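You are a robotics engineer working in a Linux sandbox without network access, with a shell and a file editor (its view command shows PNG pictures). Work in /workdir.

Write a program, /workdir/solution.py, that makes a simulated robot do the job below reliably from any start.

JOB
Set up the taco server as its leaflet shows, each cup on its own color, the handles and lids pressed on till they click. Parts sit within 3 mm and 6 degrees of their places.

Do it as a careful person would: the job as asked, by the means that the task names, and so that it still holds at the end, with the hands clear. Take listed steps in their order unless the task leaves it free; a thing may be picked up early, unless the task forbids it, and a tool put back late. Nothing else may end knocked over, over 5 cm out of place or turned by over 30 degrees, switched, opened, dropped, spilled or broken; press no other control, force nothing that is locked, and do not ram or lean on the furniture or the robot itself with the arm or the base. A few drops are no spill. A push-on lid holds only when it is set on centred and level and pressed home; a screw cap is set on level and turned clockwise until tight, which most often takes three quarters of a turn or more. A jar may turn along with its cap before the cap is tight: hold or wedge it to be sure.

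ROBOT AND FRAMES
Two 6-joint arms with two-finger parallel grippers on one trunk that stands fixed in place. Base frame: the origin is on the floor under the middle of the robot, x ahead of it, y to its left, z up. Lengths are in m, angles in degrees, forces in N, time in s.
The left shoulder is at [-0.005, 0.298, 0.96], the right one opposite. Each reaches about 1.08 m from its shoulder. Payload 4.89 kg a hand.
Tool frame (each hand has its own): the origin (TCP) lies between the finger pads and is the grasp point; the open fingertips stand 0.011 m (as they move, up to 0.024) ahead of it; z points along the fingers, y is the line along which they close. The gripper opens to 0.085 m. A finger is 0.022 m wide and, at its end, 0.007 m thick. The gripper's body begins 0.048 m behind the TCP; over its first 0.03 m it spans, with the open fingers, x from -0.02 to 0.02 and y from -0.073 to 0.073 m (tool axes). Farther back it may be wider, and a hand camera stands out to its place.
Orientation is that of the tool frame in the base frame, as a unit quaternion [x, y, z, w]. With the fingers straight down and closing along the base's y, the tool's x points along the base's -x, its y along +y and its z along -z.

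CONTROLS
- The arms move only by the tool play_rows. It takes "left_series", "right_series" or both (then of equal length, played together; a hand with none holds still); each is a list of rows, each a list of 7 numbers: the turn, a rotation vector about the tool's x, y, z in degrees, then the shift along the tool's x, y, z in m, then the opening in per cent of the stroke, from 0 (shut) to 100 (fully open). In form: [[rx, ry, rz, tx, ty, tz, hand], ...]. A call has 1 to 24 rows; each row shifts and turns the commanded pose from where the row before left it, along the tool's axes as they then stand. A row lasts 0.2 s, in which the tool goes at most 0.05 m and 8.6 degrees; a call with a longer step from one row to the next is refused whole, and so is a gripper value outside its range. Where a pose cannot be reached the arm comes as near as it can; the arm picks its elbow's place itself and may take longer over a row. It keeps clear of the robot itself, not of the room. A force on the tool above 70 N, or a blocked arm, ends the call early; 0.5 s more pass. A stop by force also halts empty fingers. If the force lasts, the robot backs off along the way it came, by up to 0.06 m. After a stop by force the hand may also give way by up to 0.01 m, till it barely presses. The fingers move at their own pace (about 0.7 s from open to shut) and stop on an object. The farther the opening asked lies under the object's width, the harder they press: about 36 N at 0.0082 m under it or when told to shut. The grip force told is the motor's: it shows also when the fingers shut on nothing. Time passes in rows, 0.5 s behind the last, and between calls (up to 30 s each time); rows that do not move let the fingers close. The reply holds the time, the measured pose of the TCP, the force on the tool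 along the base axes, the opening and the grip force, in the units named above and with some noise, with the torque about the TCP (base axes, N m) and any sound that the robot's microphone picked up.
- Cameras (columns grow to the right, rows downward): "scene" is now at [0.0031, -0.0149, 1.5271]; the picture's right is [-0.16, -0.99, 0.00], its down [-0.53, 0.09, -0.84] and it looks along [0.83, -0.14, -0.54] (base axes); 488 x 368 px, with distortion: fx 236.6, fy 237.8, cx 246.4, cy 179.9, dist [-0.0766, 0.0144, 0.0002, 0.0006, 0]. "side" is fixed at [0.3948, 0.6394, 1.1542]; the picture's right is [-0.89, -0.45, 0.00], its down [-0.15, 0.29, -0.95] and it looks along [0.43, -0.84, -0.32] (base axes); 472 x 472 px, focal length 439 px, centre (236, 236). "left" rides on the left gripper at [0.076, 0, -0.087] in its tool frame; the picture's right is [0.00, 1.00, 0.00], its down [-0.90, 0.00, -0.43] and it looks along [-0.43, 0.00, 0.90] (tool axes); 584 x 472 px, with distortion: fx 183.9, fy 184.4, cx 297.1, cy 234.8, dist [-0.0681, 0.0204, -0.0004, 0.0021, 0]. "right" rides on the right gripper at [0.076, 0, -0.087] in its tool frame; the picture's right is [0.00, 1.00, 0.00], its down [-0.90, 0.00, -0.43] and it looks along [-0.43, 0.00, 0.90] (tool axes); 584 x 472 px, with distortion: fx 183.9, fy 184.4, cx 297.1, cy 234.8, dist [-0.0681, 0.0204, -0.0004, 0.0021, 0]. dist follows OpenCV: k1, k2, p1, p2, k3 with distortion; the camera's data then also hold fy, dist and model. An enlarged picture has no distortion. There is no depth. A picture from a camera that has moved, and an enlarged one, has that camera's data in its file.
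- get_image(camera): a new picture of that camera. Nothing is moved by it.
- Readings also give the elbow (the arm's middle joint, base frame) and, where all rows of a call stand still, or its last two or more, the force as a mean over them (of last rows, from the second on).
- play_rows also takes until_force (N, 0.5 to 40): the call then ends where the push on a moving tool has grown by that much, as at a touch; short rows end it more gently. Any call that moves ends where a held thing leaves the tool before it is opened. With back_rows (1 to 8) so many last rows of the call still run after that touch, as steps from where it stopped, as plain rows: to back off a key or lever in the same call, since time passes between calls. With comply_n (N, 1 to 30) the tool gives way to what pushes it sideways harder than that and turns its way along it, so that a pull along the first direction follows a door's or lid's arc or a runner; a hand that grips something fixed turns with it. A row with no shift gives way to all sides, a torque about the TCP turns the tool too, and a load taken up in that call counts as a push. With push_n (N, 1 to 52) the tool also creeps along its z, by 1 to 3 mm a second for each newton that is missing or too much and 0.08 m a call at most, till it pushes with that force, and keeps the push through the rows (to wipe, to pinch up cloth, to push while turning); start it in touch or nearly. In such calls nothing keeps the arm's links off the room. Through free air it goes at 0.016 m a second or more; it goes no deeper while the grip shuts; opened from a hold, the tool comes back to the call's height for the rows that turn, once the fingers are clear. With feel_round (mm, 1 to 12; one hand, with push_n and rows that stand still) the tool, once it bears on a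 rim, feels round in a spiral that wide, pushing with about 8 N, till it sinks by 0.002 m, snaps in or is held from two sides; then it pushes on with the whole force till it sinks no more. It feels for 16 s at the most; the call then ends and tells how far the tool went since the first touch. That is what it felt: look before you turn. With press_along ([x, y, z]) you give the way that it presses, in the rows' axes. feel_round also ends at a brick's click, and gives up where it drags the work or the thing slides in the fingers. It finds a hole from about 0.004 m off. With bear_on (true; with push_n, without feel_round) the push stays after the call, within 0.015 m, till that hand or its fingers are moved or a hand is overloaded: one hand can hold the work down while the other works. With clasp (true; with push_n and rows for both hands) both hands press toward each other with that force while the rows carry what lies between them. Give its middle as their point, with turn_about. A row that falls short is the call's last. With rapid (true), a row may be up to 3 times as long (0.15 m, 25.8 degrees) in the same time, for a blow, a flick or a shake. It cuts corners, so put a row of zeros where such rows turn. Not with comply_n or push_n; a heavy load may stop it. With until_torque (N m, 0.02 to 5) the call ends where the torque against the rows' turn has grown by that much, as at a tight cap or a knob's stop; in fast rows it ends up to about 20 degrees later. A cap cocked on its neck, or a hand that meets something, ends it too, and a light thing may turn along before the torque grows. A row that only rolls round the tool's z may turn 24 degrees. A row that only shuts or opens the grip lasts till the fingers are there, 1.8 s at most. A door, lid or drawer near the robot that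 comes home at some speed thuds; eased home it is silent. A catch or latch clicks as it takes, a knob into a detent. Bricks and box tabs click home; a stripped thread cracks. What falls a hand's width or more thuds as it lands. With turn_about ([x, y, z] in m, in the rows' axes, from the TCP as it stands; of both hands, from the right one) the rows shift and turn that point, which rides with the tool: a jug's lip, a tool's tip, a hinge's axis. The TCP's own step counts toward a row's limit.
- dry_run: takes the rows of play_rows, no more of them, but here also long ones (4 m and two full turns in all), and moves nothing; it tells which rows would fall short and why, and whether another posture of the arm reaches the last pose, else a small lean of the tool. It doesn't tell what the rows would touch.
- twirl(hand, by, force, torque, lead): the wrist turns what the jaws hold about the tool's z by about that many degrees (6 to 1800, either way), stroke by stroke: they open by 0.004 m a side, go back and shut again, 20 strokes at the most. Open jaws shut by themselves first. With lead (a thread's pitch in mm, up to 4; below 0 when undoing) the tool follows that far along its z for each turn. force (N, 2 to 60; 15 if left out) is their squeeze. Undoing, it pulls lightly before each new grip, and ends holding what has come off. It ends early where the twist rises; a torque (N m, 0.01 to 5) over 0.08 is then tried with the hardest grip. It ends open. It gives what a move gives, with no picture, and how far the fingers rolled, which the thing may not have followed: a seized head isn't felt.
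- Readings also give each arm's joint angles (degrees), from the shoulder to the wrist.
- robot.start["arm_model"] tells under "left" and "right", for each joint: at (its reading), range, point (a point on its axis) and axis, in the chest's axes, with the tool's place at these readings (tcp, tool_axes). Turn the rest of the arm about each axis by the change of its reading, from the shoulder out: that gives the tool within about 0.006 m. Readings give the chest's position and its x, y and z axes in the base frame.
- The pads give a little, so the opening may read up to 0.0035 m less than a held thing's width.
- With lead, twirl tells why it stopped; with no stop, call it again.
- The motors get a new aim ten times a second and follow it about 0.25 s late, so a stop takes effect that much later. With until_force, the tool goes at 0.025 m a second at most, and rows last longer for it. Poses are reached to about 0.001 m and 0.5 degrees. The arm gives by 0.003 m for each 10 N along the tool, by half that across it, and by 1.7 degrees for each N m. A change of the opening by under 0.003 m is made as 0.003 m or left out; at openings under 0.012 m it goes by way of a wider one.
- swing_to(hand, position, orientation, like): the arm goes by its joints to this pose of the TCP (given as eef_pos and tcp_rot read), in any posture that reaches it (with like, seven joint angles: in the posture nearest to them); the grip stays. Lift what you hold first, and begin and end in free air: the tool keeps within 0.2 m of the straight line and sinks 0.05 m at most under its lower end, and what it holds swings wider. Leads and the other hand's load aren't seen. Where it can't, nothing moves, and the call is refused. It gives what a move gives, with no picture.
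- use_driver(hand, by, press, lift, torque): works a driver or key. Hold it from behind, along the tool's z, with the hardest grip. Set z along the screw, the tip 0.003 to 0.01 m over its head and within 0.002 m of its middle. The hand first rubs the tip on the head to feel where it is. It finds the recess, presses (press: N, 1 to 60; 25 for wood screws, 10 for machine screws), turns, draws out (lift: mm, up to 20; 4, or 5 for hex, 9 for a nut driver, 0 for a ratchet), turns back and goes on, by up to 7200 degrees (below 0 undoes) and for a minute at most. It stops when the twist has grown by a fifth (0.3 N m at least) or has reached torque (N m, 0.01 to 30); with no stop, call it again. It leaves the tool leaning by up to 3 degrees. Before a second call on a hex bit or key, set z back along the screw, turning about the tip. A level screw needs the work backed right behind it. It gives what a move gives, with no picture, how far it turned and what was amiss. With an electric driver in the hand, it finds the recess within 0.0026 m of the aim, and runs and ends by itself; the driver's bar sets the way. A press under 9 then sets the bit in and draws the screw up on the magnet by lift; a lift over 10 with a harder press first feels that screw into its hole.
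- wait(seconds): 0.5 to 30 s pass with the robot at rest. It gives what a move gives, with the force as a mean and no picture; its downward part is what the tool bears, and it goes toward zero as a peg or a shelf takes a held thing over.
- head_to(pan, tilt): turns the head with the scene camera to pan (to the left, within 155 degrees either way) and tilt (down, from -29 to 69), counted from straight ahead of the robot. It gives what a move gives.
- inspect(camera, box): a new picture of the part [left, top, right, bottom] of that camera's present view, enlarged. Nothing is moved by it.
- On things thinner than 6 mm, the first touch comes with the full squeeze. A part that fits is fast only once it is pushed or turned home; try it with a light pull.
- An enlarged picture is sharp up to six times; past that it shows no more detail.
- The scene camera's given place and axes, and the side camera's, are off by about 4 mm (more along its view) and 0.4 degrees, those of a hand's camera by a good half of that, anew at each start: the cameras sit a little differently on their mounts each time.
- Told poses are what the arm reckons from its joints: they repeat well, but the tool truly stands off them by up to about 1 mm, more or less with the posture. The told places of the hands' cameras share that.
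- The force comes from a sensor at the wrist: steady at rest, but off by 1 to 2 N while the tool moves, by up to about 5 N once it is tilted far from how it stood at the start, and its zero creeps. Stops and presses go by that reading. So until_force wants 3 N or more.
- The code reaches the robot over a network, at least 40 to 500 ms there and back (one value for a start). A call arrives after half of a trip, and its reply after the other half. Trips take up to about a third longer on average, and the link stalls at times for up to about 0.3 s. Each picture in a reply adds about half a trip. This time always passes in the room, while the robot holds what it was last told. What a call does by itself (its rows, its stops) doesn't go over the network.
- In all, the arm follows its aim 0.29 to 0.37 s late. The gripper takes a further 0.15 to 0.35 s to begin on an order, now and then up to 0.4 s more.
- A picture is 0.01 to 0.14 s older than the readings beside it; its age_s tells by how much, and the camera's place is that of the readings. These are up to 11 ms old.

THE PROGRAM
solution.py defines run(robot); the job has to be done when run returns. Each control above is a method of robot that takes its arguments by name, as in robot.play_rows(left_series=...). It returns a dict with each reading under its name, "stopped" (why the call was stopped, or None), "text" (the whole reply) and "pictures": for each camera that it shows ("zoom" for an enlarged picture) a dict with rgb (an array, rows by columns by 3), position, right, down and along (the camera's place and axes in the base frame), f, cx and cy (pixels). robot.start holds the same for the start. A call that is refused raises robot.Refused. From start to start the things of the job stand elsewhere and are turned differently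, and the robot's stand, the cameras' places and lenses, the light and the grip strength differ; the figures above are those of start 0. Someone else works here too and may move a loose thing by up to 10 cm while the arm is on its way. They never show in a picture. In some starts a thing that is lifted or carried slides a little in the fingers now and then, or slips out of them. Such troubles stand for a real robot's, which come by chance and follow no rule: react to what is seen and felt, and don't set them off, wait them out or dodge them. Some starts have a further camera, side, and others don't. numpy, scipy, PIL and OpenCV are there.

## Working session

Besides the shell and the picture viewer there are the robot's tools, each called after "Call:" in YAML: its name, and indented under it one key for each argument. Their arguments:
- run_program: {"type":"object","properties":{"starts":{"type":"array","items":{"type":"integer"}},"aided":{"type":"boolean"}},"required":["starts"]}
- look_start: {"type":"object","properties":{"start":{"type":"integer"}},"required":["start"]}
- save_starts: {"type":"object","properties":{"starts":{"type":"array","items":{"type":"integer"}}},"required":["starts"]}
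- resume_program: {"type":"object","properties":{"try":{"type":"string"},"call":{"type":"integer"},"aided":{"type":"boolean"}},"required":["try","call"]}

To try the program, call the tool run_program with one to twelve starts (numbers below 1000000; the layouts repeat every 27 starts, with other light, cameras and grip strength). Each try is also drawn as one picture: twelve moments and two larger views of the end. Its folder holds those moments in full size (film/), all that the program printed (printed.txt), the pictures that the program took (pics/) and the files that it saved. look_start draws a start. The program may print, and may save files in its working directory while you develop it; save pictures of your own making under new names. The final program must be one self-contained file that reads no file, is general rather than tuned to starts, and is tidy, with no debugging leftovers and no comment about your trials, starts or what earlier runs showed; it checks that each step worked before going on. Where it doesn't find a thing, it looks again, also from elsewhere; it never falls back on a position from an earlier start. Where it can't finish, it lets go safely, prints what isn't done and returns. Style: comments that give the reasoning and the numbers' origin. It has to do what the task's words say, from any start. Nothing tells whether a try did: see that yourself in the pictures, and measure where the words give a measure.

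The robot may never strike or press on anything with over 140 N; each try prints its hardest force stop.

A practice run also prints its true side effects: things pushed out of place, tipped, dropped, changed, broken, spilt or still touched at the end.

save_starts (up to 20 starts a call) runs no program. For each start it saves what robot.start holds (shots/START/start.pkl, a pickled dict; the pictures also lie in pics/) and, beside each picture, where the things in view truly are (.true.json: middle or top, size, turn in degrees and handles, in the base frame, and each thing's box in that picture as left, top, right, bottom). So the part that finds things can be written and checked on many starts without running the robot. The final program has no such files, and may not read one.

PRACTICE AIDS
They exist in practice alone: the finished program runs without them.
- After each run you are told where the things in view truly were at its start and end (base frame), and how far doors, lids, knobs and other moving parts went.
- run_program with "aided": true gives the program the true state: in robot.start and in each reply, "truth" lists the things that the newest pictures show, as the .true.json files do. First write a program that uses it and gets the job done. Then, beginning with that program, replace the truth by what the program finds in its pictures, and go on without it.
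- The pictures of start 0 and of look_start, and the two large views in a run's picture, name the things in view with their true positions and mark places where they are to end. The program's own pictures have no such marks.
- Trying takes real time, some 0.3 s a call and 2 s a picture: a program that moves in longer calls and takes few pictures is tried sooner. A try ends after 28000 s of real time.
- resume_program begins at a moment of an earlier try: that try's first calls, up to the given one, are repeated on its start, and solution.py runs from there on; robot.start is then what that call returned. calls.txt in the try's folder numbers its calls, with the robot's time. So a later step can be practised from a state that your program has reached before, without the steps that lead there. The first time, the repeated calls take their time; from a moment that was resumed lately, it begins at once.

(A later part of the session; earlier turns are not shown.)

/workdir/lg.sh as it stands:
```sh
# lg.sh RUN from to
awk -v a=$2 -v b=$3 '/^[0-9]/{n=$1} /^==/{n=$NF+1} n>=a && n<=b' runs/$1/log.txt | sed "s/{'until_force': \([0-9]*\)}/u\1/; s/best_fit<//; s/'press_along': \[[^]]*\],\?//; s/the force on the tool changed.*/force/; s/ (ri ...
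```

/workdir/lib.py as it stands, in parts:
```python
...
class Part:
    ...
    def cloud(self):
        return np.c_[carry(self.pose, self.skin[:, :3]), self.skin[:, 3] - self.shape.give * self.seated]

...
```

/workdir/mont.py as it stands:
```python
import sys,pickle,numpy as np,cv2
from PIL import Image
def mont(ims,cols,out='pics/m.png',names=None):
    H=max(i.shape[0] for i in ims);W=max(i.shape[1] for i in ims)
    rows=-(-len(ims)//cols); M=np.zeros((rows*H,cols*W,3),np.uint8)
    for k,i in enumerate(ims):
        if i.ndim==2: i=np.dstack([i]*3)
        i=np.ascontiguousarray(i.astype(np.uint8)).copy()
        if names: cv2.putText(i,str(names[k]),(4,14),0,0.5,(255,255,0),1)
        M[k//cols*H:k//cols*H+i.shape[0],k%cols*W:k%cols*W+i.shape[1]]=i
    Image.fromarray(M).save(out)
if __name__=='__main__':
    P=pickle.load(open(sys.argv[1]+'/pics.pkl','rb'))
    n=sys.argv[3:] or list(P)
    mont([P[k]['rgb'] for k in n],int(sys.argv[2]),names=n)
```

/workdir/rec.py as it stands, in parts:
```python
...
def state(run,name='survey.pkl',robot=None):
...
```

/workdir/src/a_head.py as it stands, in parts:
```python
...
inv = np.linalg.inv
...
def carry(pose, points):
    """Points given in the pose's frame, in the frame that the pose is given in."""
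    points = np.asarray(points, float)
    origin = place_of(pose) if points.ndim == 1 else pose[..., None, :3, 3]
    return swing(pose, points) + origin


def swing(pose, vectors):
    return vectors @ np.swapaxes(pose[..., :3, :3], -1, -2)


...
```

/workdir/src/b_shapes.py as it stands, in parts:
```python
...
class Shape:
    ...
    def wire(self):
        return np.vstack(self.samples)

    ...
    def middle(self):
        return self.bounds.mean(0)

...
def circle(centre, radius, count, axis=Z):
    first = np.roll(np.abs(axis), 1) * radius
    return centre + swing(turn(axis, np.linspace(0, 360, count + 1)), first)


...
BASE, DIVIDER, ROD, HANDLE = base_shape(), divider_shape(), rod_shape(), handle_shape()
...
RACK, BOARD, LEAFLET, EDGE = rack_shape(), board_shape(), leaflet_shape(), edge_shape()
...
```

Call:
run_program:
  starts: [27,28,29,34,36]
  aided: true

```text
start 27: the program ran to its end; ended at 1565 s after 790 calls; force stops 0; side effects: none; picture: runs/029_start27/film.png
truly, at the start (base frame, m): taco server base middle [0.776, -0.265, 0.75], turned -91.0 degrees; rack divider middle [0.699, 0.065, 0.77], turned -98.0 degrees; rack divider middle [0.694, 0.03, 0.77], turned -98.0 degrees; rack divider middle [0.689, -0.006, 0.77], turned -98.0 degrees; rack divider middle [0.684, -0.042, 0.77], turned -98.0 degrees; taco shell middle [0.69, 0.136, 0.767], turned 100.0 degrees; taco shell middle [0.882, 0.007, 0.775], turned -86.0 degrees; taco shell middle [0.886, -0.047, 0.775], turned -86.0 degrees; tie rod middle [0.908, -0.29, 0.766], turned -180.0 degrees; guacamole cup middle [0.725, -0.484, 0.759], turned 88.0 degrees; dip spoon middle [0.948, -0.35, 0.79], turned -90.0 degrees; salsa cup middle [0.805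, -0.681, 0.759], turned 119.0 degrees; dip spoon middle [0.948, -0.385, 0.79], turned -90.0 degrees; sour cream cup middle [0.82, -0.586, 0.759], turned 76.0 degrees; dip spoon middle [0.948, -0.42, 0.79], turned -90.0 degrees; carrying handle middle [0.943, 0.158, 0.747], turned 166.0 degrees
truly, at the end (base frame, m): taco server base middle [0.775, -0.265, 0.75], turned -90.0 degrees; rack divider middle [0.776, -0.285, 0.776], turned -90.0 degrees; rack divider middle [0.776, -0.242, 0.776], turned -90.0 degrees; rack divider middle [0.776, -0.197, 0.776], turned -90.0 degrees; rack divider middle [0.776, -0.154, 0.776], turned -91.0 degrees; taco shell middle [0.69, 0.136, 0.767], turned 100.0 degrees; taco shell middle [0.882, 0.007, 0.775], turned -86.0 degrees; taco shell middle [0.886, -0.047, 0.775], turned -86.0 degrees; tie rod middle [0.845, -0.224, 0.785], turned 180.0 degrees; guacamole cup middle [0.839, -0.342, 0.77], turned 136.0 degrees; dip spoon middle [0.711, -0.385, 0.791], turned -90.0 degrees; salsa cup middle [0.776, -0.341, 0.77], turned 164.0 degrees; dip spoon middle [0.72, -0.398, 0.764], turned 105.0 degrees; sour cream cup middle [0.711, -0.34, 0.77], turned 104.0 degrees; dip spoon middle [0.774, -0.386, 0.791], turned -91.0 degrees; carrying handle middle [0.774, -0.413, 0.774], turned -90.0 degrees
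271 DROP lid. | 366 DROP spoon. | 413 DROP spoon. | 437 spoon has shifted. | 497 right arm finds no clear way. | 528 right arm finds no clear way. | 559 right arm finds no clear way. | 598 no spoon is in sight and in reach. | 646 no spoon is in sight and in reach. | 694 no spoon is in sight and in reach. | 741 no spoon is in sight and in reach. | 789 no spoon is in sight and in reach. | 789 Stopped: a step cannot be finished | 790 ['spoon'] |

start 28: the program ran to its end; ended at 1584 s after 724 calls; force stops 0; side effects: none; picture: runs/029_start28/film.png
truly, at the start (base frame, m): taco server base middle [0.742, -0.315, 0.75], turned -91.0 degrees; rack divider middle [0.685, 0.028, 0.77], turned -78.0 degrees; rack divider middle [0.693, -0.007, 0.77], turned -78.0 degrees; rack divider middle [0.7, -0.043, 0.77], turned -78.0 degrees; rack divider middle [0.707, -0.078, 0.77], turned -78.0 degrees; taco shell middle [0.912, 0.079, 0.767], turned -99.0 degrees; taco shell middle [0.907, -0.054, 0.775], turned -85.0 degrees; taco shell middle [0.912, -0.107, 0.775], turned -85.0 degrees; tie rod middle [0.895, -0.36, 0.766], turned 177.0 degrees; guacamole cup middle [0.742, -0.655, 0.759], turned 15.0 degrees; dip spoon middle [0.933, -0.422, 0.79], turned -93.0 degrees; salsa cup middle [1.106, -0.611, 0.759], turned -35.0 degrees; dip spoon middle [0.931, -0.457, 0.79], turned -93.0 degrees; sour cream cup middle [1.05, -0.735, 0.759], turned 152.0 degrees; dip spoon middle [0.929, -0.492, 0.79], turned -93.0 degrees; carrying handle middle [0.941, -0.247, 0.771], turned -3.0 degrees
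truly, at the end (base frame, m): taco server base middle [0.742, -0.315, 0.75], turned -91.0 degrees; rack divider middle [0.741, -0.335, 0.776], turned -91.0 degrees; rack divider middle [0.742, -0.291, 0.776], turned -91.0 degrees; rack divider middle [0.742, -0.247, 0.776], turned -91.0 degrees; rack divider middle [0.743, -0.203, 0.776], turned -91.0 degrees; taco shell middle [0.912, 0.079, 0.767], turned -99.0 degrees; taco shell middle [0.907, -0.054, 0.775], turned -85.0 degrees; taco shell middle [0.912, -0.107, 0.775], turned -85.0 degrees; tie rod middle [0.811, -0.274, 0.785], turned 179.0 degrees; guacamole cup middle [0.805, -0.392, 0.77], turned 80.0 degrees; dip spoon middle [0.677, -0.434, 0.791], turned -91.0 degrees; salsa cup middle [0.741, -0.391, 0.77], turned -39.0 degrees; dip spoon middle [0.74, -0.435, 0.791], turned -90.0 degrees; sour cream cup middle [0.677, -0.39, 0.77], turned -178.0 degrees; dip spoon middle [0.776, -0.452, 0.764], turned 86.0 degrees; carrying handle middle [0.74, -0.463, 0.774], turned -91.0 degrees
252 DROP lid. | 380 DROP spoon. | 411 jaws missed spoon. | 487 DROP spoon. | 528 no spoon is in sight and in reach. | 577 no spoon is in sight and in reach. | 625 no spoon is in sight and in reach. | 674 no spoon is in sight and in reach. | 723 no spoon is in sight and in reach. | 723 Stopped: a step cannot be finished | 724 ['spoon'] |

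start 29: the program ran to its end; ended at 1321 s after 659 calls; force stops 0; side effects: none; picture: runs/029_start29/film.png
truly, at the start (base frame, m): taco server base middle [0.754, -0.328, 0.75], turned -89.0 degrees; rack divider middle [0.696, -0.011, 0.77], turned -86.0 degrees; rack divider middle [0.698, -0.047, 0.77], turned -86.0 degrees; rack divider middle [0.701, -0.083, 0.77], turned -86.0 degrees; rack divider middle [0.703, -0.119, 0.77], turned -86.0 degrees; taco shell middle [0.918, 0.013, 0.775], turned -124.0 degrees; taco shell middle [0.888, -0.032, 0.775], turned -124.0 degrees; taco shell middle [0.858, -0.077, 0.775], turned -124.0 degrees; tie rod middle [0.892, -0.338, 0.766], turned -179.0 degrees; guacamole cup middle [0.644, -0.705, 0.759], turned -72.0 degrees; dip spoon middle [0.933, -0.397, 0.79], turned -89.0 degrees; salsa cup middle [0.923, -0.534, 0.759], turned 98.0 degrees; dip spoon middle [0.933, -0.432, 0.79], turned -89.0 degrees; sour cream cup middle [0.757, -0.652, 0.759], turned 0.0 degrees; dip spoon middle [0.933, -0.467, 0.79], turned -89.0 degrees; carrying handle middle [0.978, -0.263, 0.747], turned -176.0 degrees
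truly, at the end (base frame, m): taco server base middle [0.755, -0.33, 0.75], turned -88.0 degrees; rack divider middle [0.755, -0.35, 0.776], turned -88.0 degrees; rack divider middle [0.754, -0.306, 0.776], turned -88.0 degrees; rack divider middle [0.753, -0.262, 0.776], turned -88.0 degrees; rack divider middle [0.751, -0.219, 0.776], turned -88.0 degrees; taco shell middle [0.918, 0.013, 0.775], turned -124.0 degrees; taco shell middle [0.888, -0.032, 0.775], turned -124.0 degrees; taco shell middle [0.858, -0.077, 0.775], turned -124.0 degrees; tie rod middle [0.823, -0.286, 0.785], turned 2.0 degrees; guacamole cup middle [0.822, -0.404, 0.77], turned -77.0 degrees; dip spoon middle [0.694, -0.452, 0.791], turned -88.0 degrees; salsa cup middle [0.758, -0.406, 0.77], turned 119.0 degrees; dip spoon middle [0.737, -0.462, 0.764], turned -79.0 degrees; sour cream cup middle [0.694, -0.408, 0.77], turned 18.0 degrees; dip spoon middle [0.759, -0.45, 0.791], turned -88.0 degrees; carrying handle middle [0.76, -0.478, 0.774], turned 92.0 degrees
275 DROP lid. | 363 DROP spoon. | 387 spoon has shifted. | 469 no spoon is in sight and in reach. | 516 no spoon is in sight and in reach. | 563 no spoon is in sight and in reach. | 611 no spoon is in sight and in reach. | 658 no spoon is in sight and in reach. | 658 Stopped: a step cannot be finished | 659 ['spoon'] |

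start 34: the program ran to its end; ended at 1630 s after 812 calls; force stops 0; side effects: none; picture: runs/029_start34/film.png
truly, at the start (base frame, m): taco server base middle [0.765, -0.33, 0.75], turned -90.0 degrees; rack divider middle [0.704, -0.013, 0.77], turned -87.0 degrees; rack divider middle [0.706, -0.049, 0.77], turned -87.0 degrees; rack divider middle [0.709, -0.085, 0.77], turned -87.0 degrees; rack divider middle [0.711, -0.121, 0.77], turned -87.0 degrees; taco shell middle [0.72, 0.057, 0.767], turned -100.0 degrees; taco shell middle [0.882, -0.064, 0.775], turned -93.0 degrees; taco shell middle [0.879, -0.118, 0.775], turned -93.0 degrees; tie rod middle [0.922, -0.388, 0.766], turned -173.0 degrees; guacamole cup middle [0.673, -0.689, 0.759], turned -71.0 degrees; dip spoon middle [0.969, -0.443, 0.79], turned -83.0 degrees; salsa cup middle [0.816, -0.602, 0.759], turned -42.0 degrees; dip spoon middle [0.974, -0.478, 0.79], turned -83.0 degrees; sour cream cup middle [0.819, -0.729, 0.759], turned 79.0 degrees; dip spoon middle [0.978, -0.512, 0.79], turned -83.0 degrees; carrying handle middle [1.062, -0.112, 0.747], turned 92.0 degrees
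truly, at the end (base frame, m): taco server base middle [0.758, -0.331, 0.75], turned -90.0 degrees; rack divider middle [0.759, -0.307, 0.776], turned -90.0 degrees; rack divider middle [0.759, -0.263, 0.776], turned -90.0 degrees; rack divider middle [0.758, -0.219, 0.776], turned -90.0 degrees; rack divider middle [0.758, -0.351, 0.776], turned -90.0 degrees; taco shell middle [0.72, 0.057, 0.767], turned -100.0 degrees; taco shell middle [0.882, -0.064, 0.775], turned -93.0 degrees; taco shell middle [0.879, -0.118, 0.775], turned -93.0 degrees; tie rod middle [0.827, -0.289, 0.785], turned 0.0 degrees; guacamole cup middle [0.822, -0.407, 0.77], turned -81.0 degrees; dip spoon middle [0.969, -0.443, 0.79], turned -83.0 degrees; salsa cup middle [0.759, -0.407, 0.77], turned -31.0 degrees; dip spoon middle [0.974, -0.478, 0.79], turned -83.0 degrees; sour cream cup middle [0.695, -0.406, 0.77], turned 116.0 degrees; dip spoon middle [0.978, -0.512, 0.79], turned -83.0 degrees; carrying handle middle [0.758, -0.479, 0.774], turned 90.0 degrees
120 tie rod needs another grip. | 190 jaws missed handle. | 196 handle is not where it was. | 231 handle did not come along. | 366 DROP lid. | 390 white cup has shifted. | 447 no white cup is in sight and in reach. | 530 no white cup is in sight and in reach. | 613 no white cup is in sight and in reach. | 678 no white cup is in sight and in reach. | 811 Stopped: a step cannot be finished | 812 ['white cup'] |

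start 36: the program ran to its end; ended at 1604 s after 682 calls; force stops 0; side effects: none; picture: runs/029_start36/film.png
truly, at the start (base frame, m): taco server base middle [0.743, -0.318, 0.75], turned -94.0 degrees; rack divider middle [0.738, 0.008, 0.77], turned -107.0 degrees; rack divider middle [0.728, -0.027, 0.77], turned -107.0 degrees; rack divider middle [0.718, -0.061, 0.77], turned -107.0 degrees; rack divider middle [0.707, -0.096, 0.77], turned -107.0 degrees; taco shell middle [0.944, 0.079, 0.767], turned -41.0 degrees; taco shell middle [0.892, -0.055, 0.775], turned -90.0 degrees; taco shell middle [0.892, -0.109, 0.775], turned -90.0 degrees; tie rod middle [0.929, -0.346, 0.766], turned -179.0 degrees; guacamole cup middle [0.691, -0.67, 0.759], turned -34.0 degrees; dip spoon middle [0.971, -0.405, 0.79], turned -89.0 degrees; salsa cup middle [0.917, -0.576, 0.759], turned -72.0 degrees; dip spoon middle [0.972, -0.44, 0.79], turned -89.0 degrees; sour cream cup middle [0.803, -0.64, 0.759], turned -177.0 degrees; dip spoon middle [0.973, -0.475, 0.79], turned -89.0 degrees; carrying handle middle [0.894, -0.187, 0.747], turned 168.0 degrees
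truly, at the end (base frame, m): taco server base middle [0.744, -0.318, 0.75], turned -94.0 degrees; rack divider middle [0.742, -0.338, 0.776], turned -94.0 degrees; rack divider middle [0.746, -0.294, 0.776], turned -94.0 degrees; rack divider middle [0.749, -0.25, 0.776], turned -94.0 degrees; rack divider middle [0.752, -0.206, 0.776], turned -94.0 degrees; taco shell middle [0.944, 0.079, 0.767], turned -41.0 degrees; taco shell middle [0.892, -0.055, 0.775], turned -90.0 degrees; taco shell middle [0.892, -0.109, 0.775], turned -90.0 degrees; tie rod middle [0.816, -0.281, 0.785], turned -4.0 degrees; guacamole cup middle [0.803, -0.398, 0.77], turned 28.0 degrees; dip spoon middle [0.671, -0.433, 0.791], turned -95.0 degrees; salsa cup middle [0.739, -0.394, 0.77], turned -55.0 degrees; dip spoon middle [0.78, -0.435, 0.764], turned -97.0 degrees; sour cream cup middle [0.674, -0.389, 0.77], turned -150.0 degrees; dip spoon middle [0.735, -0.437, 0.791], turned -94.0 degrees; carrying handle middle [0.733, -0.465, 0.774], turned -94.0 degrees
254 DROP lid. | 294 DROP lid. | 370 DROP spoon. | 418 DROP spoon. | 449 jaws missed spoon. | 486 no spoon is in sight and in reach. | 535 no spoon is in sight and in reach. | 583 no spoon is in sight and in reach. | 632 no spoon is in sight and in reach. | 681 no spoon is in sight and in reach. | 681 Stopped: a step cannot be finished | 682 ['spoon'] |
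```

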